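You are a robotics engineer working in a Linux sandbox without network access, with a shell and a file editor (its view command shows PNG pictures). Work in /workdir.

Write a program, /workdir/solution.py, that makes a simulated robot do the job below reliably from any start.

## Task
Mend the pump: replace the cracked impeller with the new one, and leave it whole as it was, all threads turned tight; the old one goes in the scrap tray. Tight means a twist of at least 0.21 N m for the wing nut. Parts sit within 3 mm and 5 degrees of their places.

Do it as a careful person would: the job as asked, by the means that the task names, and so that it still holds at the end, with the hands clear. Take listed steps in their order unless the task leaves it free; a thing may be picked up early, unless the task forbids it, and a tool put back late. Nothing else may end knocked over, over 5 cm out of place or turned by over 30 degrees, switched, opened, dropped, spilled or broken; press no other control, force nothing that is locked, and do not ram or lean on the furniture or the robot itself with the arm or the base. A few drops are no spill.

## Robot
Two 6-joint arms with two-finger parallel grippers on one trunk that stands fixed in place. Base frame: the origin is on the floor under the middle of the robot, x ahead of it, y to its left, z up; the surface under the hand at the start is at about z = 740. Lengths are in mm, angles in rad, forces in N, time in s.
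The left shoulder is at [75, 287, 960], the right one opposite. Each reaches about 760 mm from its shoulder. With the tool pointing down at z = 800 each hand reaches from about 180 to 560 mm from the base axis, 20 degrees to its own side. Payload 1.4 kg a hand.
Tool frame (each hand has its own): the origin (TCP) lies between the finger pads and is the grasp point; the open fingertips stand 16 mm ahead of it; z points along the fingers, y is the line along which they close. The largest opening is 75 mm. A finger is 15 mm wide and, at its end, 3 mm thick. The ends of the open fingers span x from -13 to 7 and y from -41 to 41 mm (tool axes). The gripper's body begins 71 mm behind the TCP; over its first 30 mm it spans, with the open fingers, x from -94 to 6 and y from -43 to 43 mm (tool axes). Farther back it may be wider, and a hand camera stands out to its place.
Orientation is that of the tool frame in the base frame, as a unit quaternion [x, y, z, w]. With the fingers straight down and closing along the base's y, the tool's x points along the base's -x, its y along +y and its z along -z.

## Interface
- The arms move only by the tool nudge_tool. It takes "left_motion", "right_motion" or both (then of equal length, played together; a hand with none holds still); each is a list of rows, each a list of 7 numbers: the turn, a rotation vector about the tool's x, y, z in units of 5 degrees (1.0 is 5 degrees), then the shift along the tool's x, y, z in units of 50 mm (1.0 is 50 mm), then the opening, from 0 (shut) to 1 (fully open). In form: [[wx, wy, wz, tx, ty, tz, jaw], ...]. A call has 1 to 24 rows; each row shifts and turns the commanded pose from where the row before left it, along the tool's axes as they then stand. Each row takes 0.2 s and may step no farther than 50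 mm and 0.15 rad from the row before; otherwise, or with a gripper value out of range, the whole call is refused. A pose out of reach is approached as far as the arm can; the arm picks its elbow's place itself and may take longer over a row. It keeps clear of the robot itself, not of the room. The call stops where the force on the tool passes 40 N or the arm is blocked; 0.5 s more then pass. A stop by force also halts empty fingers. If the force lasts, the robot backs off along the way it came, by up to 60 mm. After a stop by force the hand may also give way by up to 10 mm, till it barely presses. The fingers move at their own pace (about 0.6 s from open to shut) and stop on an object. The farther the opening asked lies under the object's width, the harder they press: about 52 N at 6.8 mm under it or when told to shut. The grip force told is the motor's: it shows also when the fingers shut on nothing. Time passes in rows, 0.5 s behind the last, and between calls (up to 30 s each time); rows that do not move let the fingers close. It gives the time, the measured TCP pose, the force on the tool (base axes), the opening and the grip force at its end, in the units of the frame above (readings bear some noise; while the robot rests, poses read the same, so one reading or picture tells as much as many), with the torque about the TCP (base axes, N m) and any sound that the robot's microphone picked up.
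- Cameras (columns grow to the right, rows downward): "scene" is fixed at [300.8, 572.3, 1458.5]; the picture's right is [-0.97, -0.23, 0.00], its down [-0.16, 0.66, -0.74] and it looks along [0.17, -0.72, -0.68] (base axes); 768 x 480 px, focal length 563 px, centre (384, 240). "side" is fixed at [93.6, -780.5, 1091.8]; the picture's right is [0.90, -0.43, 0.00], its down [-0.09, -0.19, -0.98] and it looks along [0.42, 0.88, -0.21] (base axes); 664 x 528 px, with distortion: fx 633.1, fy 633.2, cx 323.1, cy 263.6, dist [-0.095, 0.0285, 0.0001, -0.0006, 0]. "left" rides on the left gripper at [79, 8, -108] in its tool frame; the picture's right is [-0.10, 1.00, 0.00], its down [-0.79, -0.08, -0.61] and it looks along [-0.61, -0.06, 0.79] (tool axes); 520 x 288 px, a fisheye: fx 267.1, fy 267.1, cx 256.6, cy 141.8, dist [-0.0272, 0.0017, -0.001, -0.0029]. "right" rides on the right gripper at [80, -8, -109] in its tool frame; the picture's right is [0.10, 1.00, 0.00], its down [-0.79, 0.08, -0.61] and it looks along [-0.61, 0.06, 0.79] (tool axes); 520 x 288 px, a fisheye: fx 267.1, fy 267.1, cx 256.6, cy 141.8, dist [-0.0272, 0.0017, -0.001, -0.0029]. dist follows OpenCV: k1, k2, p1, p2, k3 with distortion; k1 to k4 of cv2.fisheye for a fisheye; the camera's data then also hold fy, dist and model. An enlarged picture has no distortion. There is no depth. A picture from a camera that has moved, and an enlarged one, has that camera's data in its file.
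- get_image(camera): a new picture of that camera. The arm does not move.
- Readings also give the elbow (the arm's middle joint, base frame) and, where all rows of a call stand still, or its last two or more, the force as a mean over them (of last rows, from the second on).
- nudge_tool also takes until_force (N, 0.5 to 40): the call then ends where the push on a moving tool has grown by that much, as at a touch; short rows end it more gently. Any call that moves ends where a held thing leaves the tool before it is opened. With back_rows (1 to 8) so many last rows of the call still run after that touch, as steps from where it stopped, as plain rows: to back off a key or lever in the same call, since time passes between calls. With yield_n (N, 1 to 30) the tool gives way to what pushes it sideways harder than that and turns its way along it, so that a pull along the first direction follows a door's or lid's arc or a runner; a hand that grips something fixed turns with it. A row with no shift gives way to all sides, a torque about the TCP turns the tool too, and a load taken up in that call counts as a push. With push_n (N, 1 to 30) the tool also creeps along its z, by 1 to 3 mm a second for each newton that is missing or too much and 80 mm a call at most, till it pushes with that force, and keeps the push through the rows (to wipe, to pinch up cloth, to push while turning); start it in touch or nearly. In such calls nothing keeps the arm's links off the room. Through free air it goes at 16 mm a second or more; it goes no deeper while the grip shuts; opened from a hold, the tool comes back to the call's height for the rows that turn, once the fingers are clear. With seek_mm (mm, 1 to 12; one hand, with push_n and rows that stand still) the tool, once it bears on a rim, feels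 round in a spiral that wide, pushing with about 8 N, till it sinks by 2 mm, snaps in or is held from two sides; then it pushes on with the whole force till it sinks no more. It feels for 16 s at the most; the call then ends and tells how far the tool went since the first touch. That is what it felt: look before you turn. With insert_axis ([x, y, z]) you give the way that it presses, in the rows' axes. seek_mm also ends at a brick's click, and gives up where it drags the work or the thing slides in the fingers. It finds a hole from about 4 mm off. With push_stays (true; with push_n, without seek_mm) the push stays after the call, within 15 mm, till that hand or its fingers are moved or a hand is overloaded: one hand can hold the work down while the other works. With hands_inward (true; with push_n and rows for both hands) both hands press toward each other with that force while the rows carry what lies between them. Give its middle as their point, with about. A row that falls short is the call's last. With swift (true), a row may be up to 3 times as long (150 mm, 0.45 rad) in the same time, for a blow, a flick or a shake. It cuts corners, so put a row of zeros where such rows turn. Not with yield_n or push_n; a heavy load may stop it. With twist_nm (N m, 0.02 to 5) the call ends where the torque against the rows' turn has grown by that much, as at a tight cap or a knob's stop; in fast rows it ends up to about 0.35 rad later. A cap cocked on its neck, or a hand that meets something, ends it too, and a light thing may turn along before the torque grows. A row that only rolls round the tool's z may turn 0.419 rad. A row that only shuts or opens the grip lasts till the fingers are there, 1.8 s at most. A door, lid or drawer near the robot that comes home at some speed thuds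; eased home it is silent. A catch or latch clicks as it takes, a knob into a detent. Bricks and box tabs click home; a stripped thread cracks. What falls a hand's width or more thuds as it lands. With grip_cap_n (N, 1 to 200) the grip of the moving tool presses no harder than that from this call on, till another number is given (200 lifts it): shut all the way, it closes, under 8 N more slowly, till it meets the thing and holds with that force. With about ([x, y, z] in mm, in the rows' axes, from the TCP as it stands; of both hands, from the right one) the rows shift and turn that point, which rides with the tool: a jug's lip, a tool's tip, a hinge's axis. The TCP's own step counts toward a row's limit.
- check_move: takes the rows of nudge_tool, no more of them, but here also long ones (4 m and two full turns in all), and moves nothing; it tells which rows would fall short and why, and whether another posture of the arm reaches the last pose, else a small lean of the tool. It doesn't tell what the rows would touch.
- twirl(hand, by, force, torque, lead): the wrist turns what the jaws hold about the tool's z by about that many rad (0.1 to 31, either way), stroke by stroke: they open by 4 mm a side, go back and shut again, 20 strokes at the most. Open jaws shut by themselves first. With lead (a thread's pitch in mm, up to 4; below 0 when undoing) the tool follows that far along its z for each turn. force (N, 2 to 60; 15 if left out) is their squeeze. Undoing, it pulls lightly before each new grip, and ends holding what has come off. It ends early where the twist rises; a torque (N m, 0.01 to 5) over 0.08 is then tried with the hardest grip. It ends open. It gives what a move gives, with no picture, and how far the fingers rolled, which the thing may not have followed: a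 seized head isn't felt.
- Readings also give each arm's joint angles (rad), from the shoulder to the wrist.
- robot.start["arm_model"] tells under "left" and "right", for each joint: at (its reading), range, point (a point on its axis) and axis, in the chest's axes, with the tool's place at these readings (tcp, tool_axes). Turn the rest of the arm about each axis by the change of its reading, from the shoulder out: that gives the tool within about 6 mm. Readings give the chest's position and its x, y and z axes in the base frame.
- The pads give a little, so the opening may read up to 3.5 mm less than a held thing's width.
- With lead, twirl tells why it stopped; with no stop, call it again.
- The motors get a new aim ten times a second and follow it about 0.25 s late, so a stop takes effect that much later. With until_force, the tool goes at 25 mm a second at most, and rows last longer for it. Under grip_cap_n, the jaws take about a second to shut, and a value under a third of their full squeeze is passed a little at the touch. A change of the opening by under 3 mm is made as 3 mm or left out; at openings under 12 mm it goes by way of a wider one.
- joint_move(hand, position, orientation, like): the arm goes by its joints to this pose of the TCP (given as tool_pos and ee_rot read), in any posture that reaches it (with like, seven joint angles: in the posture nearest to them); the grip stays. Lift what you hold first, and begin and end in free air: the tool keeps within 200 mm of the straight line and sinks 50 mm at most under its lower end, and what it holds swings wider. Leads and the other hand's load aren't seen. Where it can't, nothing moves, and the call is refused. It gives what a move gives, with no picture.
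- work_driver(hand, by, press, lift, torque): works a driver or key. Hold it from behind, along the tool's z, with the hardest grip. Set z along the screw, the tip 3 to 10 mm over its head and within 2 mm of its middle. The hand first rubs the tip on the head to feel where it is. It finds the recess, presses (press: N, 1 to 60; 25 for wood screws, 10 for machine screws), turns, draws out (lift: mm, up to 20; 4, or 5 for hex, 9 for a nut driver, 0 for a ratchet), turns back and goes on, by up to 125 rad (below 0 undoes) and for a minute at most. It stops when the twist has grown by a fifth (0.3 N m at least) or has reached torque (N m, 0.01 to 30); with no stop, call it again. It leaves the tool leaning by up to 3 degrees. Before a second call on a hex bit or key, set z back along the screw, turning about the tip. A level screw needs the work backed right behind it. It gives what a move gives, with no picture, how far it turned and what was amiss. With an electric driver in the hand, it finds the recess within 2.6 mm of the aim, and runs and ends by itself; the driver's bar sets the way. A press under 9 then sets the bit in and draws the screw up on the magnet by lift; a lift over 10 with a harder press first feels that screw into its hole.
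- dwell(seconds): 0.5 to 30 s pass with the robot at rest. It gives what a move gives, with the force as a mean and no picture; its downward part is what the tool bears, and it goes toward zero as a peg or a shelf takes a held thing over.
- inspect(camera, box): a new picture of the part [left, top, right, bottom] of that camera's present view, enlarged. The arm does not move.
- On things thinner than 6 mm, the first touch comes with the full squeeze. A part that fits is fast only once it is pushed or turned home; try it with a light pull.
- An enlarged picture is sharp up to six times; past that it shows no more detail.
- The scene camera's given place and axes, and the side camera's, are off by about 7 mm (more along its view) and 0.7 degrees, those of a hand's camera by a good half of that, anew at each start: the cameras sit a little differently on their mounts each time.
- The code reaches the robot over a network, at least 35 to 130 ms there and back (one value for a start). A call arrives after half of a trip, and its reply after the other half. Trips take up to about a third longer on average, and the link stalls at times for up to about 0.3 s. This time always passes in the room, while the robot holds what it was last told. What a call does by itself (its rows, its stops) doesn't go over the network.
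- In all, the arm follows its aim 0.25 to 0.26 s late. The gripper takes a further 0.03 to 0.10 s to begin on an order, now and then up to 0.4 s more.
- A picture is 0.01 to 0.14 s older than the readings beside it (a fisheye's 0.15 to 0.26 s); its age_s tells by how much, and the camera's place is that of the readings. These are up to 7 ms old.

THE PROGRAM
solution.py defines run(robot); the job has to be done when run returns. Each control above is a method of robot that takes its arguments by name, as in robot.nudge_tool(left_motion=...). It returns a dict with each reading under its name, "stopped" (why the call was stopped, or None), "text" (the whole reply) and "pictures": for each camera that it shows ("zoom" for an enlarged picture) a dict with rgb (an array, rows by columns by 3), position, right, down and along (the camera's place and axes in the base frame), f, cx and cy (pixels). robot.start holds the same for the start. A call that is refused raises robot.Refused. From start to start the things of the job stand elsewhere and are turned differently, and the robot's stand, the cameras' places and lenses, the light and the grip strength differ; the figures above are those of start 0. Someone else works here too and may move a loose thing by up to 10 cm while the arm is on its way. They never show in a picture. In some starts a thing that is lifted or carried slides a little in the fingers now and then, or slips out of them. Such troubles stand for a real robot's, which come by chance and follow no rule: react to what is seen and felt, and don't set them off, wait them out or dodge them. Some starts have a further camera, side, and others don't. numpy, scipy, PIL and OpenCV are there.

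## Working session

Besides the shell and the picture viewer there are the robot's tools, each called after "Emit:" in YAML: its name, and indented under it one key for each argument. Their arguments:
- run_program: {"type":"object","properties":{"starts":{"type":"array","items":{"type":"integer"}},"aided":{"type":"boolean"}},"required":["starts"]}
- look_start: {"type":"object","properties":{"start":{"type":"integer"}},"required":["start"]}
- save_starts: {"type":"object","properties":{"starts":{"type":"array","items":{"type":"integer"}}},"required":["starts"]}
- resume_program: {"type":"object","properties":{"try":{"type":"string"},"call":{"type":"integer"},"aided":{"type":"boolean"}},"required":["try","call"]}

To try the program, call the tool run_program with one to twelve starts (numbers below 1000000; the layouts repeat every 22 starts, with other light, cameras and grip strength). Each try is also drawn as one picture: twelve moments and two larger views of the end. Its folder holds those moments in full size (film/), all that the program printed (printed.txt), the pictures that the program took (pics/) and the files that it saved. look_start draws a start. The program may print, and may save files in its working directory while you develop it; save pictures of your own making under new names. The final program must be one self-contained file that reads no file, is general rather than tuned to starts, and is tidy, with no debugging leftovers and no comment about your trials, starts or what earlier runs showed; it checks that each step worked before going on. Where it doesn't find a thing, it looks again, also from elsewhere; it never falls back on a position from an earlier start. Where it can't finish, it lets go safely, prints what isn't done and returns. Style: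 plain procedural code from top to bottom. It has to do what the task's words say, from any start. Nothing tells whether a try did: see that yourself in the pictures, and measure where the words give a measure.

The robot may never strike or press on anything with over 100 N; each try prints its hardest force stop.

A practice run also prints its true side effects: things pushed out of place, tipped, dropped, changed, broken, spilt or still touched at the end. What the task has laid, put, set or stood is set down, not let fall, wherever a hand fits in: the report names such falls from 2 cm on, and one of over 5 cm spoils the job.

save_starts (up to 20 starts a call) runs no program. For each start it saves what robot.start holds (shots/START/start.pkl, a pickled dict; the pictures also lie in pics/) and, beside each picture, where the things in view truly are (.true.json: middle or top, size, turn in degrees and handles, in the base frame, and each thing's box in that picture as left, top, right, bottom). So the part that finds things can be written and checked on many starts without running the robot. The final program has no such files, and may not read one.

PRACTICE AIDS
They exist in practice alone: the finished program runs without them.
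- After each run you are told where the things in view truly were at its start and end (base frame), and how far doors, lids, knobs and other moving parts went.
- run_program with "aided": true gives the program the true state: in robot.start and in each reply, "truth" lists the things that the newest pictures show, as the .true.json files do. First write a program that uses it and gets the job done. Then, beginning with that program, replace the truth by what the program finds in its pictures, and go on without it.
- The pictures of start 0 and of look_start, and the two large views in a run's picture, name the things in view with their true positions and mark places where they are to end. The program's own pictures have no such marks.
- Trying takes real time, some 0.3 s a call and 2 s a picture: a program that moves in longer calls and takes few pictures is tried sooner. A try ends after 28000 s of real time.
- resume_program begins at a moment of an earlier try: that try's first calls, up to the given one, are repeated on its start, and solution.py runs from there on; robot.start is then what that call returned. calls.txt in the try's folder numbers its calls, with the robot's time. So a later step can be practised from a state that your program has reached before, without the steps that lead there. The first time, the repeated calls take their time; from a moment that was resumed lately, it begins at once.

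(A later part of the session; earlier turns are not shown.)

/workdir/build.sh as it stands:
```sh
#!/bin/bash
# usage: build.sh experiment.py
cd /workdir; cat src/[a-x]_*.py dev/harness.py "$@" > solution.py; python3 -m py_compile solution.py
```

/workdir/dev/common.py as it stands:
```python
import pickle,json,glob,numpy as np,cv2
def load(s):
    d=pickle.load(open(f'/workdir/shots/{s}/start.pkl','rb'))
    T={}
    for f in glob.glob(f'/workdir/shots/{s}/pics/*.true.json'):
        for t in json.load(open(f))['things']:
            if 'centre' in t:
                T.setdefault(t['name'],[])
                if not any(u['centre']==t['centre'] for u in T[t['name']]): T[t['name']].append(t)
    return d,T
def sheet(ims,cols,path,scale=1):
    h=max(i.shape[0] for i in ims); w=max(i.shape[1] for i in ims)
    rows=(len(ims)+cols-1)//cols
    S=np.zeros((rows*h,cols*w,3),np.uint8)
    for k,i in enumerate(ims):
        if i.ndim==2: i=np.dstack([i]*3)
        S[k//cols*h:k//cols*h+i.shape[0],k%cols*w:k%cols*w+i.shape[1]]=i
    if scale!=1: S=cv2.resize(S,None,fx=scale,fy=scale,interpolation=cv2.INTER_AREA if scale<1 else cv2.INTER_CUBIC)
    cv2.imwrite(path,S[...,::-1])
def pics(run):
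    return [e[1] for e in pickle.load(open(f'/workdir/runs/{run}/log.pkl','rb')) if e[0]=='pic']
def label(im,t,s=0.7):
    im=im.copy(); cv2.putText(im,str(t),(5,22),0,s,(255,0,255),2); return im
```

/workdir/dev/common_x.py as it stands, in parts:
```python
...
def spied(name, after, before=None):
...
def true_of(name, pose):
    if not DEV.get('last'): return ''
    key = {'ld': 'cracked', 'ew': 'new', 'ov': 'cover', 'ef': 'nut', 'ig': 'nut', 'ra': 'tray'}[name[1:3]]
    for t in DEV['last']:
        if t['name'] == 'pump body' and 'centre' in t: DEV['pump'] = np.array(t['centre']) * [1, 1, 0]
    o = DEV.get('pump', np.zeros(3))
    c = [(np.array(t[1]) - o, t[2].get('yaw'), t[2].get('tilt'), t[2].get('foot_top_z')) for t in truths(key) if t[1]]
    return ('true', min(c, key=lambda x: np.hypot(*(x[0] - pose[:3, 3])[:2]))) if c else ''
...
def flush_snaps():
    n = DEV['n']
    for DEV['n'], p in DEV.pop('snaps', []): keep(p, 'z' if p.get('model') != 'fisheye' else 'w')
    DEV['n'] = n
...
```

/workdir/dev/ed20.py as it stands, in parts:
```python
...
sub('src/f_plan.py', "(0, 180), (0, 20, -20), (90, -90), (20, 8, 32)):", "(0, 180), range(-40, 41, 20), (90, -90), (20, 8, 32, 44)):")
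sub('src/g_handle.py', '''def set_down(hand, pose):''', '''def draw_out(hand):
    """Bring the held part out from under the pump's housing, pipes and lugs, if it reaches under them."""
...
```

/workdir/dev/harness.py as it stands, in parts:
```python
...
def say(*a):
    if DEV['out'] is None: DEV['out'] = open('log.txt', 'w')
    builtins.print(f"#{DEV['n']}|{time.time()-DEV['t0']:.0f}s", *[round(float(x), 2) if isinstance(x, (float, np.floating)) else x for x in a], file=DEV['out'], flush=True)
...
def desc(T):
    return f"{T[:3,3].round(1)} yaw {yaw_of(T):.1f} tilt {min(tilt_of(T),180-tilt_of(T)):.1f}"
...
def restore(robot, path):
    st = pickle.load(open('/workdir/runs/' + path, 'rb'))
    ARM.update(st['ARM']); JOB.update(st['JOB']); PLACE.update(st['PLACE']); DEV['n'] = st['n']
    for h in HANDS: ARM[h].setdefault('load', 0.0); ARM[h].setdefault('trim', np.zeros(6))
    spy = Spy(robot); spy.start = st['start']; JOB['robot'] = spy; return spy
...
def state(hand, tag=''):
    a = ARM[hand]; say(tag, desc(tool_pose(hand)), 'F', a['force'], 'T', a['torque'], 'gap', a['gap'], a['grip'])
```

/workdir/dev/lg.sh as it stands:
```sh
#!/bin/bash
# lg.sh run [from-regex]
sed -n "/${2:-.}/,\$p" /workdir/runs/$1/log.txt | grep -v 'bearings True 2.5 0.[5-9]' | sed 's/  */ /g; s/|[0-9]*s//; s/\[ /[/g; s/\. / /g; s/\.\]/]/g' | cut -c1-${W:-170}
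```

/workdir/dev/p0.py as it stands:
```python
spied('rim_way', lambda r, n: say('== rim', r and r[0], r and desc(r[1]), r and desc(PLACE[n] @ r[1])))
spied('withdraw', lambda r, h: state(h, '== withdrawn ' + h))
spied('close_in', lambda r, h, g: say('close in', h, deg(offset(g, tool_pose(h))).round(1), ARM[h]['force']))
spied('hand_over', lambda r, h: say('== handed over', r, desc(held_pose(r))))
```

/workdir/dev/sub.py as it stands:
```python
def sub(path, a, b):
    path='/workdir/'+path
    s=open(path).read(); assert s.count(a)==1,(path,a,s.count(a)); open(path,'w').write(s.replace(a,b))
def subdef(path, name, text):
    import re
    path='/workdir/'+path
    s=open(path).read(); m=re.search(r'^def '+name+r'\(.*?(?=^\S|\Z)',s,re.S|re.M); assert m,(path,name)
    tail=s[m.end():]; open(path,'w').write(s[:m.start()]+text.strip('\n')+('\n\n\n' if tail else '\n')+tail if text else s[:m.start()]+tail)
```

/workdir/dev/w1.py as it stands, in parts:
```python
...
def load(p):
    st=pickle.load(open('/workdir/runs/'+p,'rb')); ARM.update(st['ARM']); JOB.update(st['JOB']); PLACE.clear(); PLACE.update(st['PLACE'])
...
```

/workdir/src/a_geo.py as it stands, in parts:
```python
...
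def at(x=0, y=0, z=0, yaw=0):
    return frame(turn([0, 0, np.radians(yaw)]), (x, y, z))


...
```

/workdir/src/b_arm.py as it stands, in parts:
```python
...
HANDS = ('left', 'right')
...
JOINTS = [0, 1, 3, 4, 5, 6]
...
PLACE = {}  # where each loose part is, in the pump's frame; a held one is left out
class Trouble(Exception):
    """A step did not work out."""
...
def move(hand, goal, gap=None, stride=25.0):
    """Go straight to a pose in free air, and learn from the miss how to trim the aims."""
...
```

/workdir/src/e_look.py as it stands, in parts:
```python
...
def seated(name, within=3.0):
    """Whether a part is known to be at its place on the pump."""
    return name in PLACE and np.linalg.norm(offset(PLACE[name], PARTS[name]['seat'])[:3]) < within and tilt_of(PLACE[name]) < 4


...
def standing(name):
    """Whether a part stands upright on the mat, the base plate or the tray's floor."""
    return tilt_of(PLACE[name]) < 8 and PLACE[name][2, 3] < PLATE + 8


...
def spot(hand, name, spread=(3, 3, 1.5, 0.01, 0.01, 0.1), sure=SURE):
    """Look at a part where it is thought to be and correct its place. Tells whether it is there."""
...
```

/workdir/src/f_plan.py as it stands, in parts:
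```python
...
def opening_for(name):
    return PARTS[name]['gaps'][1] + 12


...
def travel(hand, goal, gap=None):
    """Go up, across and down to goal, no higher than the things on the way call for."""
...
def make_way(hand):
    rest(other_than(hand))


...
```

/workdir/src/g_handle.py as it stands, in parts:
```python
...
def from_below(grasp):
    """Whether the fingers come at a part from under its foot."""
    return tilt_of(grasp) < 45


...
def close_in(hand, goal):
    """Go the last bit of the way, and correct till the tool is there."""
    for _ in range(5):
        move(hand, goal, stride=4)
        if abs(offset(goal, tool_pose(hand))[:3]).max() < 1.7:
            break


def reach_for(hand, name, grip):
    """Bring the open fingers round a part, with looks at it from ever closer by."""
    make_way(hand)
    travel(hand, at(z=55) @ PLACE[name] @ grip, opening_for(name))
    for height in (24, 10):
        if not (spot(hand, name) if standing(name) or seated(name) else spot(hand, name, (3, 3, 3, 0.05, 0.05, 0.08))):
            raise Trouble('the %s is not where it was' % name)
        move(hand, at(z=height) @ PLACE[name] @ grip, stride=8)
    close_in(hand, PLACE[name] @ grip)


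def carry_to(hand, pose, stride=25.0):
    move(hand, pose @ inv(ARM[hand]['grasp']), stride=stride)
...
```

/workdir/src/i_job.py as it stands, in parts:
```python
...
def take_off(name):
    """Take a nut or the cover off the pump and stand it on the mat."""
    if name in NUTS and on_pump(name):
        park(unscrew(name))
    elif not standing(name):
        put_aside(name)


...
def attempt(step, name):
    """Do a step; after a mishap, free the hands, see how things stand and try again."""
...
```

```bash
cd /workdir; W=200 dev/lg.sh 054_start14 '^#630' | head -60; ls runs/054_start14/k | sed -n '/063/,$p' | head -20
```

```text
#630 checkpoint d630
#630 == PRINT Mishap: staged slip.
#630 == free hands
#632 travel left [-137.4 114.4 964.1] yaw -18.7 tilt 15.8 err [-1 -0.9 -0.9] 74.9
#633 bearings True 4 0.48 [0.25 0.17 -0.68 -0.01 -0.2 0.07]
#634 anyhow [-53 94 782] (19.4, '[-41.2 77.2 804.5] yaw 37.6 tilt 49.0')
#634 plausible cover True 1.16
#634 plausible cover True 1.16
#634 == comb cover [-38.4 76.1 801 ] yaw 37.6 tilt 49.0 ('true', (array([-31., 73., 794]), -52.0, 132, [728.0, 859.0]))
#634 == rim left [-23.6 -5.5 -8.7] yaw 110.0 tilt 8.0 [-30.3 93.1 818.5] yaw -49.6 tilt 54.7
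#636 travel left [-31.1 94.3 872.4] yaw -49.8 tilt 54.4 err [-0.8 1.2 -1.1] 44.9
#638 spot cover True 1 0.78 [-39 76.3 801.7] yaw 37.2 tilt 48.2 [-0.7 0.2 0.6 -1.5 1.3 -2.2] ('true', (array([-31., 73., 794]), -52.0, 132, [728.0, 859.0]))
#641 spot cover True 1 0.88 [-38.5 75.4 800.9] yaw 37.5 tilt 48.4 [0.6 -0.9 -0.7 -0.4 -0.1 0.1] ('true', (array([-31., 73., 794]), -52.0, 132, [728.0, 859.0]))
#647 close in left [0.4 0.1 -5.6 0.4 0.8 0.1] [-23.13 7.52 21.9 ]
#648 pinch cover [-29.8 93.4 823.5] yaw -50.9 tilt 55.3 F [-20.05 4.81 18.7 ] T [-0.01 0.37 -0.17] gap 25.0 51.8
#649 nudge_tool left 20 t 1038.7 [481.3, 186.1, 877.1] F [0.3, 0.0, -0.5] T [-0.02, 0.0, 0.03] gap 0.0 32.4 ['stopped in row 3 (left hand): the held thing left the tool; the commanded pose is now the 
#649 !! play the cover slipped out of the fingers
#649 [-20.5 90.6 864.5] yaw -51.0 tilt 55.9 F [0.3 0.01 -0.5 ] T [-0.02 -0 0.03] gap 0.0 32.4
#649 == PRINT Mishap: the cover slipped out of the fingers.
#649 == free hands
#655 travel left [-94.9 47 962.5] yaw -26.0 tilt 16.0 err [4 -1.3 -2.5] 74.9
#656 recognise r 95 [0 0] 0.67 [0.7 0.2 750.9] yaw -0.1 tilt 0.1
#656 recognise r 95 [-9 -33] 0.67 [0.5 0.2 751 ] yaw -0.0 tilt 0.2
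#656 recognise r 95 [7 -223] 0.21 [64 -254.3 755.2] yaw -3.4 tilt 1.1
#657 bearings True 8 0.69 [-0.42 1.2 1.65 0.25 0.16 -0.13]
#659 travel left [-97 47.6 963.8] yaw -26.1 tilt 16.2 err [1.8 -0.7 -1.2] 74.9
#660 bearings True 4 0.69 [1.34 -1.5 -2.68 -0.02 0.12 -0 ]
#662 travel left [-108.4 204.4 964.3] yaw -2.6 tilt 16.0 err [1.5 -0.5 -0.7] 74.9
#663 bearings True 4 0.6 [0.91 -0.62 -0.8 -0.08 0.03 -0.17]
#665 travel left [-223.4 262.5 964 ] yaw 10.7 tilt 13.8 err [0.7 0.2 -1 ] 74.9
#666 bearings True 4 0.52 [1.63 -0.11 1.05 0.18 -0.21 -0.05]
#668 travel right [-124.7 -110 961.5] yaw 41.2 tilt 22.2 err [-0.2 -0.7 -3.5] 74.9
#669 recognise r 95 [0 0] 0.47 [-0.5 -1.4 753.4] yaw -0.8 tilt 1.1
#669 recognise r 95 [-73 62] 0.44 [-0.4 -1.1 753.7] yaw -0.7 tilt 0.7
#670 bearings False 8 0.42 [0.32 0.32 0.67 -0.94 0.52 -0.46]
#672 travel right [-181.6 -85.4 962.5] yaw 49.7 tilt 15.7 err [-0.4 -1.6 -2.5] 74.9
#673 recognise r 95 [0 0] 0.49 [1.2 -0.3 749.5] yaw -1.0 tilt 0.6
#673 recognise r 95 [-32 59] 0.5 [-0.1 -0.1 749.9] yaw -0.4 tilt 1.7
#673 recognise r 95 [-34 -31] 0.49 [0.8 -0.1 750.2] yaw -0.7 tilt 0.2
#673 recognise r 95 [24 -179] 0.22 [65.7 -209.9 755.6] yaw -7.3 tilt 1.1
#674 bearings True 8 0.54 [-1.34 -0.13 0.41 0.3 0.23 0.08]
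#676 travel right [-125.9 -108.3 961.8] yaw 41.4 tilt 22.2 err [-1.5 1 -3.2] 74.9
#677 bearings True 4 0.48 [1.53 -1.29 1.31 -0.34 0.63 -0.66]
#679 travel right [-102.8 -242.4 965.3] yaw 22.5 tilt 15.8 err [-1.2 -0.2 0.3] 74.9
#680 bearings True 4 0.47 [-0.47 -0.07 2.2 -0.52 0.32 -0.16]
#682 travel right [-213 -308.1 967.9] yaw 18.2 tilt 13.6 err [1.1 -0.3 2.9] 74.9
#683 bearings True 4 0.57 [0.45 -0.2 0.11 -0.03 0.18 -0.27]
#683 == survey [('tray', '[71.5 -234.8 752 ] yaw 178.7 tilt 0.0', ('true', (array([69., -230., 764]), -90.0, 0, [752.0, 777.0]))), ('new impeller', '[-13.8 194.3 752 ] yaw 33.9 tilt 0.0', ('true', (ar
#683 checkpoint s683
#685 travel right [-232.4 -443.9 989.8] yaw 1.6 tilt 0.4 err [-1.7 -0.1 -0.2] 74.9
#687 travel left [-132.6 110.3 965.7] yaw -19.1 tilt 15.9 err [0.3 1.4 0.7] 74.9
#688 bearings True 4 0.54 [-0.55 -1.03 0.58 0.03 -0.22 0.03]
#689 anyhow [-53 111 775] (20.1, '[-47.2 81.4 800.9] yaw -162.0 tilt 39.6')
#689 plausible cover False 1.4
#689 plausible cover True 1.38
#689 plausible cover True 1.38
#689 plausible cover True 1.38
#689 plausible cover True 1.36
#689 == comb cover [-45 80.5 797.9] yaw -162.0 tilt 39.6 ('true', (array([-40., 74., 787]), -71.0, 142, [732.0, 842.0]))
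#689 == rim left [-24.6 -2.4 -7.8] yaw 110.0 tilt 20.0 [-70.7 77.2 799.9] yaw 96.5 tilt 23.8
0063_z.pkl
0069_w.pkl
0070_z.pkl
0077_w.pkl
0078_z.pkl
0084_w.pkl
0085_z.pkl
0090_w.pkl
0091_z.pkl
0096_w.pkl
0097_z.pkl
0099_w.pkl
0100_z.pkl
0105_w.pkl
0106_z.pkl
0111_w.pkl
0112_z.pkl
0118_w.pkl
0119_z.pkl
0126_w.pkl
```

```bash
cd /workdir; cat > dev/ed21.py <<'EOF'
from sub import *
subdef('src/g_handle.py', 'reach_for', '''
def reach_for(hand, name, grip):
    """Bring the open fingers round a part, with looks at it from ever closer by. Into a hollow they go along its axis."""
    up = -PLACE[name][:3, 2] if from_below(grip) else np.array([0, 0, 1])
    make_way(hand)
    travel(hand, at(*55 * up) @ PLACE[name] @ grip, opening_for(name))
    for height in (24, 10):
        if not (spot(hand, name) if standing(name) or seated(name) else spot(hand, name, (3, 3, 3, 0.05, 0.05, 0.08))):
            raise Trouble('the %s is not where it was' % name)
        move(hand, at(*height * up) @ PLACE[name] @ grip, stride=8)
    close_in(hand, PLACE[name] @ grip)
''')
EOF
cd dev && python3 ed21.py && cd ..
cat > dev/p5.py <<'EOF'
spied('draw_out', lambda r, h: state(h, '== drawn out ' + h))
def run(robot):
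    cps = ['054_start5/cp_d497.pkl', '054_start21/cp_d337.pkl', '054_start1/cp_d424.pkl', '054_start14/cp_d630.pkl']
    def far(p):
        st = pickle.load(open('/workdir/runs/' + p, 'rb'))
        return sum(abs(st['ARM'][h]['q'] - np.array(robot.start[h + '_joint angles'])[JOINTS]).sum() for h in HANDS)
    robot = restore(robot, min(cps, key=far))
    try:
        first = [1]
        def step(name):
            if first and first.pop(): raise Trouble('staged slip')
            take_off(name)
        attempt(step, 'cover')
        say('== recovered', desc(PLACE['cover']), true_of('cover', PLACE['cover']))
    except Exception:
        import traceback; say(traceback.format_exc())
    finally: flush_snaps()
EOF
./build.sh dev/common_x.py dev/p0.py dev/p5.py; tail -3 runs/054_start5/calls.txt; sed -n '495,499p' runs/054_start5/calls.txt | cut -c1-150
```

```text
741 1137.6 s nudge_tool
742 1137.7 s get_image
743 1137.7 s inspect
495 735.0 s nudge_tool
496 736.6 s nudge_tool
497 738.0 s nudge_tool
498 743.2 s nudge_tool
499 744.3 s nudge_tool
```

Emit:
resume_program:
  try: "054_start5"
  call: 497
  aided: true

```text
start 5: the program ran to its end; ended at 834 s after 56 calls; force stops 0; side effects: none; picture: runs/055_start5/film.png
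truly, at the start (base frame, mm): new impeller middle [385.0, 151.0, 774.0], turned 132.0 degrees; pump cover middle [405.0, -50.0, 843.0], turned -90.0 degrees; wing nut middle [405.0, 8.0, 846.0], turned -90.0 degrees; wing nut middle [405.0, -108.0, 846.0], turned -90.0 degrees; scrap tray top [475.0, -280.0, 756.0], turned -90.0 degrees; pump body middle [405.0, -50.0, 801.0], turned -90.0 degrees; pump work board middle [405.0, -50.0, 750.0], turned -90.0 degrees; scrap tray middle [475.0, -280.0, 764.0], turned -90.0 degrees
truly, at the end (base frame, mm): new impeller middle [385.0, 151.0, 774.0], turned 132.0 degrees; pump cover middle [347.0, 246.0, 763.0], turned -9.0 degrees; wing nut middle [250.0, -109.0, 758.0], turned 91.0 degrees; wing nut middle [333.0, -168.0, 762.0], turned 116.0 degrees; cracked impeller middle [405.0, -50.0, 824.0], turned -90.0 degrees; scrap tray top [475.0, -280.0, 756.0], turned -90.0 degrees; pump body middle [405.0, -50.0, 801.0], turned -90.0 degrees; pump work board middle [405.0, -50.0, 750.0], turned -90.0 degrees; scrap tray middle [475.0, -280.0, 764.0], turned -90.0 degrees; lamp work board middle [400.0, -50.0, 516.0], turned -90.0 degrees
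Mishap: staged slip.
```

Emit:
resume_program:
  try: "054_start21"
  call: 337
  aided: true

```text
start 21: the program ran to its end; ended at 642 s after 55 calls; force stops 0; side effects: none; picture: runs/056_start21/film.png
truly, at the start (base frame, mm): new impeller middle [398.0, 93.0, 774.0], turned -139.0 degrees; pump cover middle [455.0, -100.0, 843.0], turned -90.0 degrees; wing nut middle [455.0, -42.0, 846.0], turned -90.0 degrees; wing nut middle [455.0, -158.0, 846.0], turned -90.0 degrees; scrap tray top [525.0, -330.0, 756.0], turned -90.0 degrees; pump body middle [455.0, -100.0, 801.0], turned -90.0 degrees; pump work board middle [455.0, -100.0, 750.0], turned -90.0 degrees; scrap tray middle [525.0, -330.0, 764.0], turned -90.0 degrees
truly, at the end (base frame, mm): new impeller middle [398.0, 93.0, 774.0], turned -139.0 degrees; pump cover middle [427.0, 196.0, 763.0], turned -19.0 degrees; wing nut middle [336.0, -56.0, 762.0], turned -55.0 degrees; wing nut middle [367.0, -205.0, 762.0], turned 101.0 degrees; cracked impeller middle [455.0, -100.0, 824.0], turned -90.0 degrees; scrap tray top [525.0, -330.0, 756.0], turned -90.0 degrees; pump body middle [455.0, -100.0, 801.0], turned -90.0 degrees; pump work board middle [455.0, -100.0, 750.0], turned -90.0 degrees; scrap tray middle [525.0, -330.0, 764.0], turned -90.0 degrees; lamp work board middle [450.0, -100.0, 516.0], turned -90.0 degrees; pump leaflet middle [775.0, -91.0, 873.0], turned -102.0 degrees
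Mishap: staged slip.
```

Emit:
resume_program:
  try: "054_start1"
  call: 424
  aided: true

```text
start 1: the program ran to its end; ended at 772 s after 61 calls; force stops 0; side effects: none; picture: runs/057_start1/film.png
truly, at the start (base frame, mm): new impeller middle [388.0, 210.0, 774.0], turned -165.0 degrees; pump cover middle [405.0, 50.0, 843.0], turned -90.0 degrees; wing nut middle [405.0, 108.0, 846.0], turned -90.0 degrees; wing nut middle [405.0, -8.0, 846.0], turned -90.0 degrees; scrap tray top [475.0, -180.0, 756.0], turned -90.0 degrees; pump body middle [405.0, 50.0, 801.0], turned -90.0 degrees; pump work board middle [405.0, 50.0, 750.0], turned -90.0 degrees; scrap tray middle [475.0, -180.0, 764.0], turned -90.0 degrees
truly, at the end (base frame, mm): new impeller middle [388.0, 211.0, 774.0], turned -166.0 degrees; pump cover middle [330.0, -202.0, 763.0], turned -129.0 degrees; wing nut middle [317.0, 169.0, 762.0], turned 65.0 degrees; wing nut middle [331.0, -115.0, 762.0], turned -58.0 degrees; cracked impeller middle [405.0, 50.0, 824.0], turned -90.0 degrees; scrap tray top [475.0, -180.0, 756.0], turned -90.0 degrees; scrap tray middle [475.0, -180.0, 764.0], turned -90.0 degrees; pump body middle [405.0, 50.0, 801.0], turned -90.0 degrees; pump work board middle [405.0, 50.0, 750.0], turned -90.0 degrees; pump leaflet middle [725.0, -29.0, 873.0], turned -99.0 degrees
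Mishap: staged slip.
```

Emit:
resume_program:
  try: "054_start14"
  call: 630
  aided: true

```text
start 14: the program ran to its end; ended at 1092 s after 50 calls; force stops 0; side effects: none; picture: runs/058_start14/film.png
truly, at the start (base frame, mm): new impeller middle [491.0, 291.0, 774.0], turned -116.0 degrees; pump cover middle [505.0, 100.0, 843.0], turned -90.0 degrees; wing nut middle [505.0, 158.0, 846.0], turned -90.0 degrees; wing nut middle [505.0, 42.0, 846.0], turned -90.0 degrees; scrap tray top [575.0, -130.0, 756.0], turned -90.0 degrees; pump body middle [505.0, 100.0, 801.0], turned -90.0 degrees; pump work board middle [505.0, 100.0, 750.0], turned -90.0 degrees; scrap tray middle [575.0, -130.0, 764.0], turned -90.0 degrees
truly, at the end (base frame, mm): new impeller middle [491.0, 291.0, 774.0], turned -116.0 degrees; pump cover middle [432.0, -197.0, 763.0], turned -17.0 degrees; wing nut middle [403.0, 173.0, 762.0], turned 66.0 degrees; wing nut middle [357.0, 137.0, 758.0], turned -17.0 degrees; cracked impeller middle [505.0, 100.0, 824.0], turned -90.0 degrees; scrap tray top [575.0, -130.0, 756.0], turned -90.0 degrees; scrap tray middle [575.0, -130.0, 764.0], turned -90.0 degrees; pump body middle [505.0, 100.0, 801.0], turned -90.0 degrees; pump work board middle [505.0, 100.0, 750.0], turned -90.0 degrees; lamp work board middle [500.0, 100.0, 516.0], turned -90.0 degrees
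Mishap: staged slip.
```

```bash
cd /workdir; for r in 055_start5 056_start21 057_start1 058_start14; do echo $r; W=190 dev/lg.sh $r | grep -E '== (rim|drawn|recov|PRINT|handed)|pinch|close in|bear '; done; cat src/[a-x]_*.py > solution.py; python3 -m py_compile solution.py; awk 'length>128' solution.py; wc -l solution.py; python3 -m pyflakes solution.py 2>&1 | head; (cd dev; timeout 500 python3 mock.py 0 14 3 2>&1 | grep calls)
```

```text
055_start5
#497 == PRINT Mishap: staged slip.
#503 == rim right [24 -6.1 -7.8] yaw -90.0 tilt 20.0 [-106.3 9.6 783.3] yaw 69.0 tilt 19.8
#515 close in right [1.1 -0.2 0.8 -0.1 -0.2 -0.1] [-2.47 -0.73 1.1 ]
#516 pinch cover [-107.8 8.4 784 ] yaw 69.6 tilt 19.8 F [-2.35 -3.02 1.5 ] T [0.07 -0.01 0 ] gap 28.1 50.3
#517 bear 0 [-113.9 7.1 787.6] yaw -20.6 tilt 0.5 F [1 -0 -3] 27.4
#517 == drawn out right [-138.4 9.5 795.4] yaw 69.5 tilt 19.5 F [0.92 -0.35 -2.7 ] T [0.02 0.07 0.04] gap 27.4 50.4
#534 close in left [-1 0.4 0.2 -0.1 -0.1 -0.2] [1.1 -0.04 -0.6 ]
#535 pinch cover [61.3 80.7 960.4] yaw 64.9 tilt 88.2 F [1.98 0.4 0.3 ] T [-0 0.03 -0.11] gap 30.0 50.1
#542 == handed over left [4.5 235.3 958.1] yaw -87.1 tilt 4.6
#548 bear 0 [-61.2 300.6 752.4] yaw -98.6 tilt 0.3 F [-4 -0 4] 30.0
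#553 == recovered [-60 301.2 753.1] yaw -98.3 tilt 0.2 ('true', (array([-58., 296., 763]), -9.0, 0, [752.0, 775.0]))
056_start21
#337 == PRINT Mishap: staged slip.
#347 == rim right [24 -6.1 -7.8] yaw -90.0 tilt 20.0 [-110.8 -0.1 784.1] yaw 72.0 tilt 18.7
#356 close in right [1.2 0.9 1.3 0.2 -0.4 -0.1] [-1.61 -0.37 -0.2 ]
#357 pinch cover [-112.6 -2.3 782.3] yaw 73.0 tilt 19.6 F [-1.12 -0.88 1.1 ] T [-0.03 -0.01 0.02] gap 28.3 54.3
#358 bear 0 [-112.5 -5.2 789.7] yaw -16.8 tilt 0.6 F [-2 -2 -2] 27.6
#358 == drawn out right [-138.2 -4.5 796.5] yaw 73.3 tilt 19.7 F [-1.84 -1.87 -2.1 ] T [0.04 0.05 0.01] gap 27.6 54.2
#373 close in left [0.6 0.6 1.3 -0.1 -0.3 0.2] [0.71 0.59 -0.9 ]
#374 pinch cover [15.1 128 956.1] yaw 78.1 tilt 88.4 F [0.41 0.49 0 ] T [0.11 -0.04 -0.07] gap 30.1 54.4
#381 == handed over left [-25.4 289.4 962.4] yaw -91.3 tilt 4.0
#387 bear 0 [-29.7 300.3 752.8] yaw -109.2 tilt 0.2 F [-2 -1 2] 30.1
#392 == recovered [-29.6 299.9 753.2] yaw -108.8 tilt 0.4 ('true', (array([-28., 296., 763]), -19.0, 0, [752.0, 775.0]))
057_start1
#424 == PRINT Mishap: staged slip.
#433 == rim left [-24.2 8.5 -6.2] yaw -130.0 tilt 32.0 [-21.9 128.1 791.1] yaw -108.8 tilt 21.3
#446 close in left [-1.8 1.4 -1.8 0.3 0.4 0 ] [-1.62 1.17 2.6 ]
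#447 pinch cover [-20.1 124.8 791.7] yaw -106.9 tilt 19.4 F [-1.01 0.58 4.5 ] T [-0.03 0.01 0 ] gap 28.6 56.6
#447 == drawn out left [-20.1 124.8 791.7] yaw -106.9 tilt 19.4 F [-1.01 0.58 4.5 ] T [-0.03 0.01 0 ] gap 28.6 56.6
#466 close in right [-0.3 0.3 1.5 0.1 -0.4 0.1] [0.33 -1.69 0.3 ]
#467 pinch cover [59 -60.3 957 ] yaw -123.0 tilt 89.9 F [-0.49 -0.71 0.4 ] T [-0.11 -0 0.06] gap 30.1 55.7
#474 == handed over right [29.5 -222.4 961.9] yaw -58.9 tilt 3.8
#480 bear 0 [-76.5 -254.2 751.7] yaw -39.0 tilt 0.0 F [-3 -1 3] 30.1
#485 == recovered [-76.5 -254.3 751.8] yaw -39.0 tilt 0.1 ('true', (array([-75., -252., 763]), -129.0, 0, [752.0, 775.0]))
058_start14
#630 == PRINT Mishap: staged slip.
#634 == rim left [-22.3 -10.7 -7.8] yaw 130.0 tilt 20.0 [-28.7 89.3 821.8] yaw -71.4 tilt 60.1
#643 close in left [0.8 0.4 -0.6 -0 -0 0.4] [0.01 -0.3 -1.2 ]
#644 pinch cover [-28.2 88.3 821.6] yaw -72.6 tilt 59.4 F [-0.47 -1.01 1.1 ] T [0.05 0.09 0.08] gap 29.6 51.8
#644 == drawn out left [-28.2 88.3 821.6] yaw -72.6 tilt 59.4 F [-0.47 -1.01 1.1 ] T [0.05 0.09 0.08] gap 29.6 51.8
#661 close in right [-1.6 0.1 -0.3 0 -0.1 0.4] [-0.68 -0.52 -0.5 ]
#662 pinch cover [-26.1 -79.4 1011.7] yaw -68.9 tilt 85.1 F [0.9 -0.07 -0.2 ] T [0.09 -0.06 0.03] gap 30.0 52.1
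#669 == handed over right [-67.5 -237.7 962.1] yaw 61.6 tilt 4.8
#675 bear 0 [-75.4 -300.8 754.4] yaw 72.8 tilt 0.2 F [1 0 2] 30.0
#680 == recovered [-75.4 -302.1 753.1] yaw 71.9 tilt 0.2 ('true', (array([-73., -297., 763]), -17.0, 0, [752.0, 775.0]))
1816 solution.py
python3.13: No module named pyflakes
0 [455. -50.] calls 479 t 856 cpu 11 room 0.14 bad None []
14 [505. 100.] calls 460 t 818 cpu 9 room 0.05 bad None []
3 [ 405. -100.] calls 458 t 821 cpu 9 room 0.11 bad None []
```

```bash
cd /workdir; cp -r src bak/src_059; cp solution.py bak/solution_059.py; grep -nE "truth|open\(|pickle|DEV|say\(" solution.py | head
```

```text
(no output)
```

Emit:
run_program:
  starts: [300,301,302,303,304,305,306,307,308,309,310,311]

```text
start 300: the program ran to its end; ended at 1207 s after 841 calls; force stops 0; side effects: none; picture: runs/059_start300/film.png
truly, at the start (base frame, mm): new impeller middle [491.0, 291.0, 774.0], turned -116.0 degrees; pump cover middle [505.0, 100.0, 843.0], turned -90.0 degrees; wing nut middle [505.0, 158.0, 846.0], turned -90.0 degrees; wing nut middle [505.0, 42.0, 846.0], turned -90.0 degrees; scrap tray top [575.0, -130.0, 756.0], turned -90.0 degrees; pump body middle [505.0, 100.0, 801.0], turned -90.0 degrees; pump work board middle [505.0, 100.0, 750.0], turned -90.0 degrees; scrap tray middle [575.0, -130.0, 764.0], turned -90.0 degrees
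truly, at the end (base frame, mm): new impeller middle [500.0, 95.0, 824.0], turned -150.0 degrees; pump cover middle [500.0, 95.0, 843.0], turned -90.0 degrees; wing nut middle [500.0, 153.0, 846.0], turned 15.0 degrees; wing nut middle [499.0, 37.0, 847.0], turned 53.0 degrees; cracked impeller middle [574.0, -132.0, 778.0], turned -90.0 degrees; scrap tray top [575.0, -130.0, 756.0], turned -90.0 degrees; scrap tray middle [575.0, -130.0, 764.0], turned -90.0 degrees; pump body middle [500.0, 95.0, 801.0], turned -90.0 degrees
Mishap: the old impeller does not come off.

start 301: the program ran to its end; ended at 1079 s after 723 calls; force stops 0; side effects: none; picture: runs/059_start301/film.png
truly, at the start (base frame, mm): new impeller middle [419.0, 34.0, 774.0], turned 81.0 degrees; pump cover middle [455.0, -100.0, 843.0], turned -90.0 degrees; wing nut middle [455.0, -42.0, 846.0], turned -90.0 degrees; wing nut middle [455.0, -158.0, 846.0], turned -90.0 degrees; scrap tray top [525.0, -330.0, 756.0], turned -90.0 degrees; pump body middle [455.0, -100.0, 801.0], turned -90.0 degrees; pump work board middle [455.0, -100.0, 750.0], turned -90.0 degrees; scrap tray middle [525.0, -330.0, 764.0], turned -90.0 degrees
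truly, at the end (base frame, mm): new impeller middle [455.0, -100.0, 824.0], turned 90.0 degrees; pump cover middle [455.0, -101.0, 843.0], turned -90.0 degrees; wing nut middle [455.0, -42.0, 846.0], turned -104.0 degrees; wing nut middle [455.0, -158.0, 847.0], turned -71.0 degrees; cracked impeller middle [524.0, -329.0, 778.0], turned -90.0 degrees; scrap tray top [525.0, -330.0, 756.0], turned -90.0 degrees; scrap tray middle [525.0, -330.0, 764.0], turned -90.0 degrees; pump body middle [455.0, -100.0, 801.0], turned -90.0 degrees; pump work board middle [455.0, -100.0, 750.0], turned -90.0 degrees

start 302: the program ran to its end; ended at 1054 s after 753 calls; force stops 0; side effects: none; picture: runs/059_start302/film.png
truly, at the start (base frame, mm): new impeller middle [407.0, 134.0, 774.0], turned 178.0 degrees; pump cover middle [405.0, -50.0, 843.0], turned -90.0 degrees; wing nut middle [405.0, 8.0, 846.0], turned -90.0 degrees; wing nut middle [405.0, -108.0, 846.0], turned -90.0 degrees; scrap tray top [475.0, -280.0, 756.0], turned -90.0 degrees; pump body middle [405.0, -50.0, 801.0], turned -90.0 degrees; pump work board middle [405.0, -50.0, 750.0], turned -90.0 degrees; scrap tray middle [475.0, -280.0, 764.0], turned -90.0 degrees
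truly, at the end (base frame, mm): new impeller middle [405.0, -50.0, 824.0], turned 150.0 degrees; pump cover middle [405.0, -51.0, 843.0], turned -90.0 degrees; wing nut middle [405.0, 8.0, 846.0], turned -4.0 degrees; wing nut middle [405.0, -108.0, 847.0], turned -69.0 degrees; cracked impeller middle [474.0, -280.0, 778.0], turned -90.0 degrees; scrap tray top [475.0, -280.0, 756.0], turned -90.0 degrees; scrap tray middle [475.0, -280.0, 764.0], turned -90.0 degrees; pump body middle [405.0, -50.0, 801.0], turned -90.0 degrees; pump work board middle [405.0, -50.0, 750.0], turned -90.0 degrees

start 303: the program ran to its end; ended at 1206 s after 794 calls; force stops 0; side effects: none; picture: runs/059_start303/film.png
truly, at the start (base frame, mm): new impeller middle [432.0, 250.0, 774.0], turned 43.0 degrees; pump cover middle [455.0, 0.0, 843.0], turned -90.0 degrees; wing nut middle [455.0, 58.0, 846.0], turned -90.0 degrees; wing nut middle [455.0, -58.0, 846.0], turned -90.0 degrees; scrap tray top [525.0, -230.0, 756.0], turned -90.0 degrees; pump body middle [455.0, 0.0, 801.0], turned -90.0 degrees; pump work board middle [455.0, 0.0, 750.0], turned -90.0 degrees; scrap tray middle [525.0, -230.0, 764.0], turned -90.0 degrees
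truly, at the end (base frame, mm): new impeller middle [455.0, 0.0, 824.0], turned 30.0 degrees; pump cover middle [455.0, 0.0, 843.0], turned -90.0 degrees; wing nut middle [455.0, 58.0, 846.0], turned 19.0 degrees; wing nut middle [455.0, -58.0, 847.0], turned 126.0 degrees; cracked impeller middle [525.0, -231.0, 778.0], turned -90.0 degrees; scrap tray top [525.0, -230.0, 756.0], turned -90.0 degrees; scrap tray middle [525.0, -230.0, 764.0], turned -90.0 degrees
Mishap: the cover slipped out of the fingers.
Mishap: the new impeller slipped out of the fingers.

start 304: the program ran to its end; ended at 1223 s after 806 calls; force stops 0; side effects: none; picture: runs/059_start304/film.png
truly, at the start (base frame, mm): new impeller middle [511.0, 269.0, 774.0], turned 45.0 degrees; pump cover middle [455.0, 0.0, 843.0], turned -90.0 degrees; wing nut middle [455.0, 58.0, 846.0], turned -90.0 degrees; wing nut middle [455.0, -58.0, 846.0], turned -90.0 degrees; scrap tray top [525.0, -230.0, 756.0], turned -90.0 degrees; pump body middle [455.0, 0.0, 801.0], turned -90.0 degrees; pump work board middle [455.0, 0.0, 750.0], turned -90.0 degrees; scrap tray middle [525.0, -230.0, 764.0], turned -90.0 degrees
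truly, at the end (base frame, mm): new impeller middle [455.0, 0.0, 824.0], turned 30.0 degrees; pump cover middle [454.0, 0.0, 843.0], turned -90.0 degrees; wing nut middle [455.0, 58.0, 846.0], turned -4.0 degrees; wing nut middle [455.0, -58.0, 847.0], turned 111.0 degrees; cracked impeller middle [525.0, -230.0, 778.0], turned -90.0 degrees; scrap tray top [525.0, -230.0, 756.0], turned -90.0 degrees; scrap tray middle [525.0, -230.0, 764.0], turned -90.0 degrees
Mishap: the cover slipped out of the fingers.
Mishap: the right nut is not where it was.

start 305: the program ran to its end; ended at 1050 s after 744 calls; force stops 0; side effects: none; picture: runs/059_start305/film.png
truly, at the start (base frame, mm): new impeller middle [410.0, 329.0, 774.0], turned 129.0 degrees; pump cover middle [405.0, 50.0, 843.0], turned -90.0 degrees; wing nut middle [405.0, 108.0, 846.0], turned -90.0 degrees; wing nut middle [405.0, -8.0, 846.0], turned -90.0 degrees; scrap tray top [475.0, -180.0, 756.0], turned -90.0 degrees; pump body middle [405.0, 50.0, 801.0], turned -90.0 degrees; pump work board middle [405.0, 50.0, 750.0], turned -90.0 degrees; scrap tray middle [475.0, -180.0, 764.0], turned -90.0 degrees
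truly, at the end (base frame, mm): new impeller middle [405.0, 50.0, 824.0], turned 150.0 degrees; pump cover middle [405.0, 50.0, 843.0], turned -90.0 degrees; wing nut middle [405.0, 108.0, 846.0], turned 19.0 degrees; wing nut middle [405.0, -8.0, 847.0], turned -50.0 degrees; cracked impeller middle [474.0, -182.0, 778.0], turned -90.0 degrees; scrap tray top [475.0, -180.0, 756.0], turned -90.0 degrees; scrap tray middle [475.0, -180.0, 764.0], turned -90.0 degrees; pump body middle [405.0, 50.0, 801.0], turned -90.0 degrees; pump work board middle [405.0, 50.0, 750.0], turned -90.0 degrees
Mishap: the new impeller is not where it was.

start 306: the program ran to its end; ended at 1128 s after 772 calls; force stops 0; side effects: none; picture: runs/059_start306/film.png
truly, at the start (base frame, mm): new impeller middle [438.0, 171.0, 774.0], turned -41.0 degrees; pump cover middle [455.0, 0.0, 843.0], turned -90.0 degrees; wing nut middle [455.0, 58.0, 846.0], turned -90.0 degrees; wing nut middle [455.0, -58.0, 846.0], turned -90.0 degrees; scrap tray top [525.0, -230.0, 756.0], turned -90.0 degrees; pump body middle [455.0, 0.0, 801.0], turned -90.0 degrees; pump work board middle [455.0, 0.0, 750.0], turned -90.0 degrees; scrap tray middle [525.0, -230.0, 764.0], turned -90.0 degrees
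truly, at the end (base frame, mm): new impeller middle [455.0, 0.0, 824.0], turned -30.0 degrees; pump cover middle [455.0, 0.0, 843.0], turned -90.0 degrees; wing nut middle [455.0, 58.0, 846.0], turned -3.0 degrees; wing nut middle [455.0, -58.0, 847.0], turned -67.0 degrees; cracked impeller middle [526.0, -228.0, 778.0], turned -90.0 degrees; scrap tray top [525.0, -230.0, 756.0], turned -90.0 degrees; scrap tray middle [525.0, -230.0, 764.0], turned -90.0 degrees

start 307: the program ran to its end; ended at 1073 s after 752 calls; force stops 0; side effects: none; picture: runs/059_start307/film.png
truly, at the start (base frame, mm): new impeller middle [398.0, 93.0, 774.0], turned -139.0 degrees; pump cover middle [455.0, -100.0, 843.0], turned -90.0 degrees; wing nut middle [455.0, -42.0, 846.0], turned -90.0 degrees; wing nut middle [455.0, -158.0, 846.0], turned -90.0 degrees; scrap tray top [525.0, -330.0, 756.0], turned -90.0 degrees; pump body middle [455.0, -100.0, 801.0], turned -90.0 degrees; pump work board middle [455.0, -100.0, 750.0], turned -90.0 degrees; scrap tray middle [525.0, -330.0, 764.0], turned -90.0 degrees
truly, at the end (base frame, mm): new impeller middle [455.0, -100.0, 824.0], turned -150.0 degrees; pump cover middle [456.0, -100.0, 843.0], turned -90.0 degrees; wing nut middle [455.0, -42.0, 846.0], turned -104.0 degrees; wing nut middle [455.0, -158.0, 847.0], turned -71.0 degrees; cracked impeller middle [523.0, -330.0, 778.0], turned -90.0 degrees; scrap tray top [525.0, -330.0, 756.0], turned -90.0 degrees; scrap tray middle [525.0, -330.0, 764.0], turned -90.0 degrees; pump body middle [455.0, -100.0, 801.0], turned -90.0 degrees; pump work board middle [455.0, -100.0, 750.0], turned -90.0 degrees

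start 308: the program ran to its end; ended at 1154 s after 806 calls; force stops 0; side effects: none; picture: runs/059_start308/film.png
truly, at the start (base frame, mm): new impeller middle [436.0, 197.0, 774.0], turned -101.0 degrees; pump cover middle [455.0, -50.0, 843.0], turned -90.0 degrees; wing nut middle [455.0, 8.0, 846.0], turned -90.0 degrees; wing nut middle [455.0, -108.0, 846.0], turned -90.0 degrees; scrap tray top [525.0, -280.0, 756.0], turned -90.0 degrees; pump body middle [455.0, -50.0, 801.0], turned -90.0 degrees; pump work board middle [455.0, -50.0, 750.0], turned -90.0 degrees; scrap tray middle [525.0, -280.0, 764.0], turned -90.0 degrees
truly, at the end (base frame, mm): new impeller middle [455.0, -50.0, 824.0], turned -90.0 degrees; pump cover middle [455.0, -50.0, 843.0], turned -90.0 degrees; wing nut middle [455.0, 8.0, 846.0], turned 58.0 degrees; wing nut middle [455.0, -108.0, 847.0], turned -72.0 degrees; cracked impeller middle [524.0, -279.0, 778.0], turned -90.0 degrees; scrap tray top [525.0, -280.0, 756.0], turned -90.0 degrees; scrap tray middle [525.0, -280.0, 764.0], turned -90.0 degrees; pump body middle [455.0, -50.0, 801.0], turned -90.0 degrees; pump work board middle [455.0, -50.0, 750.0], turned -90.0 degrees
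Mishap: the left nut slipped out of the fingers.

start 309: the program ran to its end; ended at 1134 s after 803 calls; force stops 0; side effects: none; picture: runs/059_start309/film.png
truly, at the start (base frame, mm): new impeller middle [388.0, 210.0, 774.0], turned -165.0 degrees; pump cover middle [405.0, 50.0, 843.0], turned -90.0 degrees; wing nut middle [405.0, 108.0, 846.0], turned -90.0 degrees; wing nut middle [405.0, -8.0, 846.0], turned -90.0 degrees; scrap tray top [475.0, -180.0, 756.0], turned -90.0 degrees; pump body middle [405.0, 50.0, 801.0], turned -90.0 degrees; pump work board middle [405.0, 50.0, 750.0], turned -90.0 degrees; scrap tray middle [475.0, -180.0, 764.0], turned -90.0 degrees
truly, at the end (base frame, mm): new impeller middle [405.0, 50.0, 824.0], turned -150.0 degrees; pump cover middle [405.0, 50.0, 843.0], turned -90.0 degrees; wing nut middle [405.0, 108.0, 846.0], turned 21.0 degrees; wing nut middle [405.0, -8.0, 847.0], turned 127.0 degrees; cracked impeller middle [475.0, -181.0, 778.0], turned -90.0 degrees; scrap tray top [475.0, -180.0, 756.0], turned -90.0 degrees; scrap tray middle [475.0, -180.0, 764.0], turned -90.0 degrees; pump body middle [405.0, 50.0, 801.0], turned -90.0 degrees; pump work board middle [405.0, 50.0, 750.0], turned -90.0 degrees

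start 310: the program ran to its end; ended at 1131 s after 808 calls; force stops 0; side effects: none; picture: runs/059_start310/film.png
truly, at the start (base frame, mm): new impeller middle [462.0, 127.0, 774.0], turned -135.0 degrees; pump cover middle [455.0, -100.0, 843.0], turned -90.0 degrees; wing nut middle [455.0, -42.0, 846.0], turned -90.0 degrees; wing nut middle [455.0, -158.0, 846.0], turned -90.0 degrees; scrap tray top [525.0, -330.0, 756.0], turned -90.0 degrees; pump body middle [455.0, -100.0, 801.0], turned -90.0 degrees; pump work board middle [455.0, -100.0, 750.0], turned -90.0 degrees; scrap tray middle [525.0, -330.0, 764.0], turned -90.0 degrees
truly, at the end (base frame, mm): new impeller middle [455.0, -100.0, 824.0], turned -150.0 degrees; pump cover middle [455.0, -101.0, 843.0], turned -90.0 degrees; wing nut middle [455.0, -42.0, 846.0], turned -107.0 degrees; wing nut middle [455.0, -158.0, 847.0], turned -76.0 degrees; cracked impeller middle [524.0, -331.0, 778.0], turned -90.0 degrees; scrap tray top [525.0, -330.0, 756.0], turned -90.0 degrees; scrap tray middle [525.0, -330.0, 764.0], turned -90.0 degrees; pump body middle [455.0, -100.0, 801.0], turned -90.0 degrees; pump work board middle [455.0, -100.0, 750.0], turned -90.0 degrees

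start 311: the program ran to its end; ended at 1117 s after 790 calls; force stops 0; side effects: none; picture: runs/059_start311/film.png
truly, at the start (base frame, mm): new impeller middle [359.0, 81.0, 774.0], turned 114.0 degrees; pump cover middle [405.0, -100.0, 843.0], turned -90.0 degrees; wing nut middle [405.0, -42.0, 846.0], turned -90.0 degrees; wing nut middle [405.0, -158.0, 846.0], turned -90.0 degrees; scrap tray top [475.0, -330.0, 756.0], turned -90.0 degrees; pump body middle [405.0, -100.0, 801.0], turned -90.0 degrees; pump work board middle [405.0, -100.0, 750.0], turned -90.0 degrees; scrap tray middle [475.0, -330.0, 764.0], turned -90.0 degrees; pump leaflet middle [692.0, -191.0, 873.0], turned -87.0 degrees
truly, at the end (base frame, mm): new impeller middle [405.0, -100.0, 824.0], turned 90.0 degrees; pump cover middle [406.0, -100.0, 843.0], turned -90.0 degrees; wing nut middle [405.0, -42.0, 846.0], turned -58.0 degrees; wing nut middle [405.0, -158.0, 847.0], turned 110.0 degrees; cracked impeller middle [473.0, -331.0, 778.0], turned -150.0 degrees; scrap tray top [475.0, -330.0, 756.0], turned -90.0 degrees; scrap tray middle [475.0, -330.0, 764.0], turned -90.0 degrees; pump body middle [405.0, -100.0, 801.0], turned -90.0 degrees; pump work board middle [405.0, -100.0, 750.0], turned -90.0 degrees
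Mishap: the tray is not where it was.
Mishap: the new impeller slipped out of the fingers.
```

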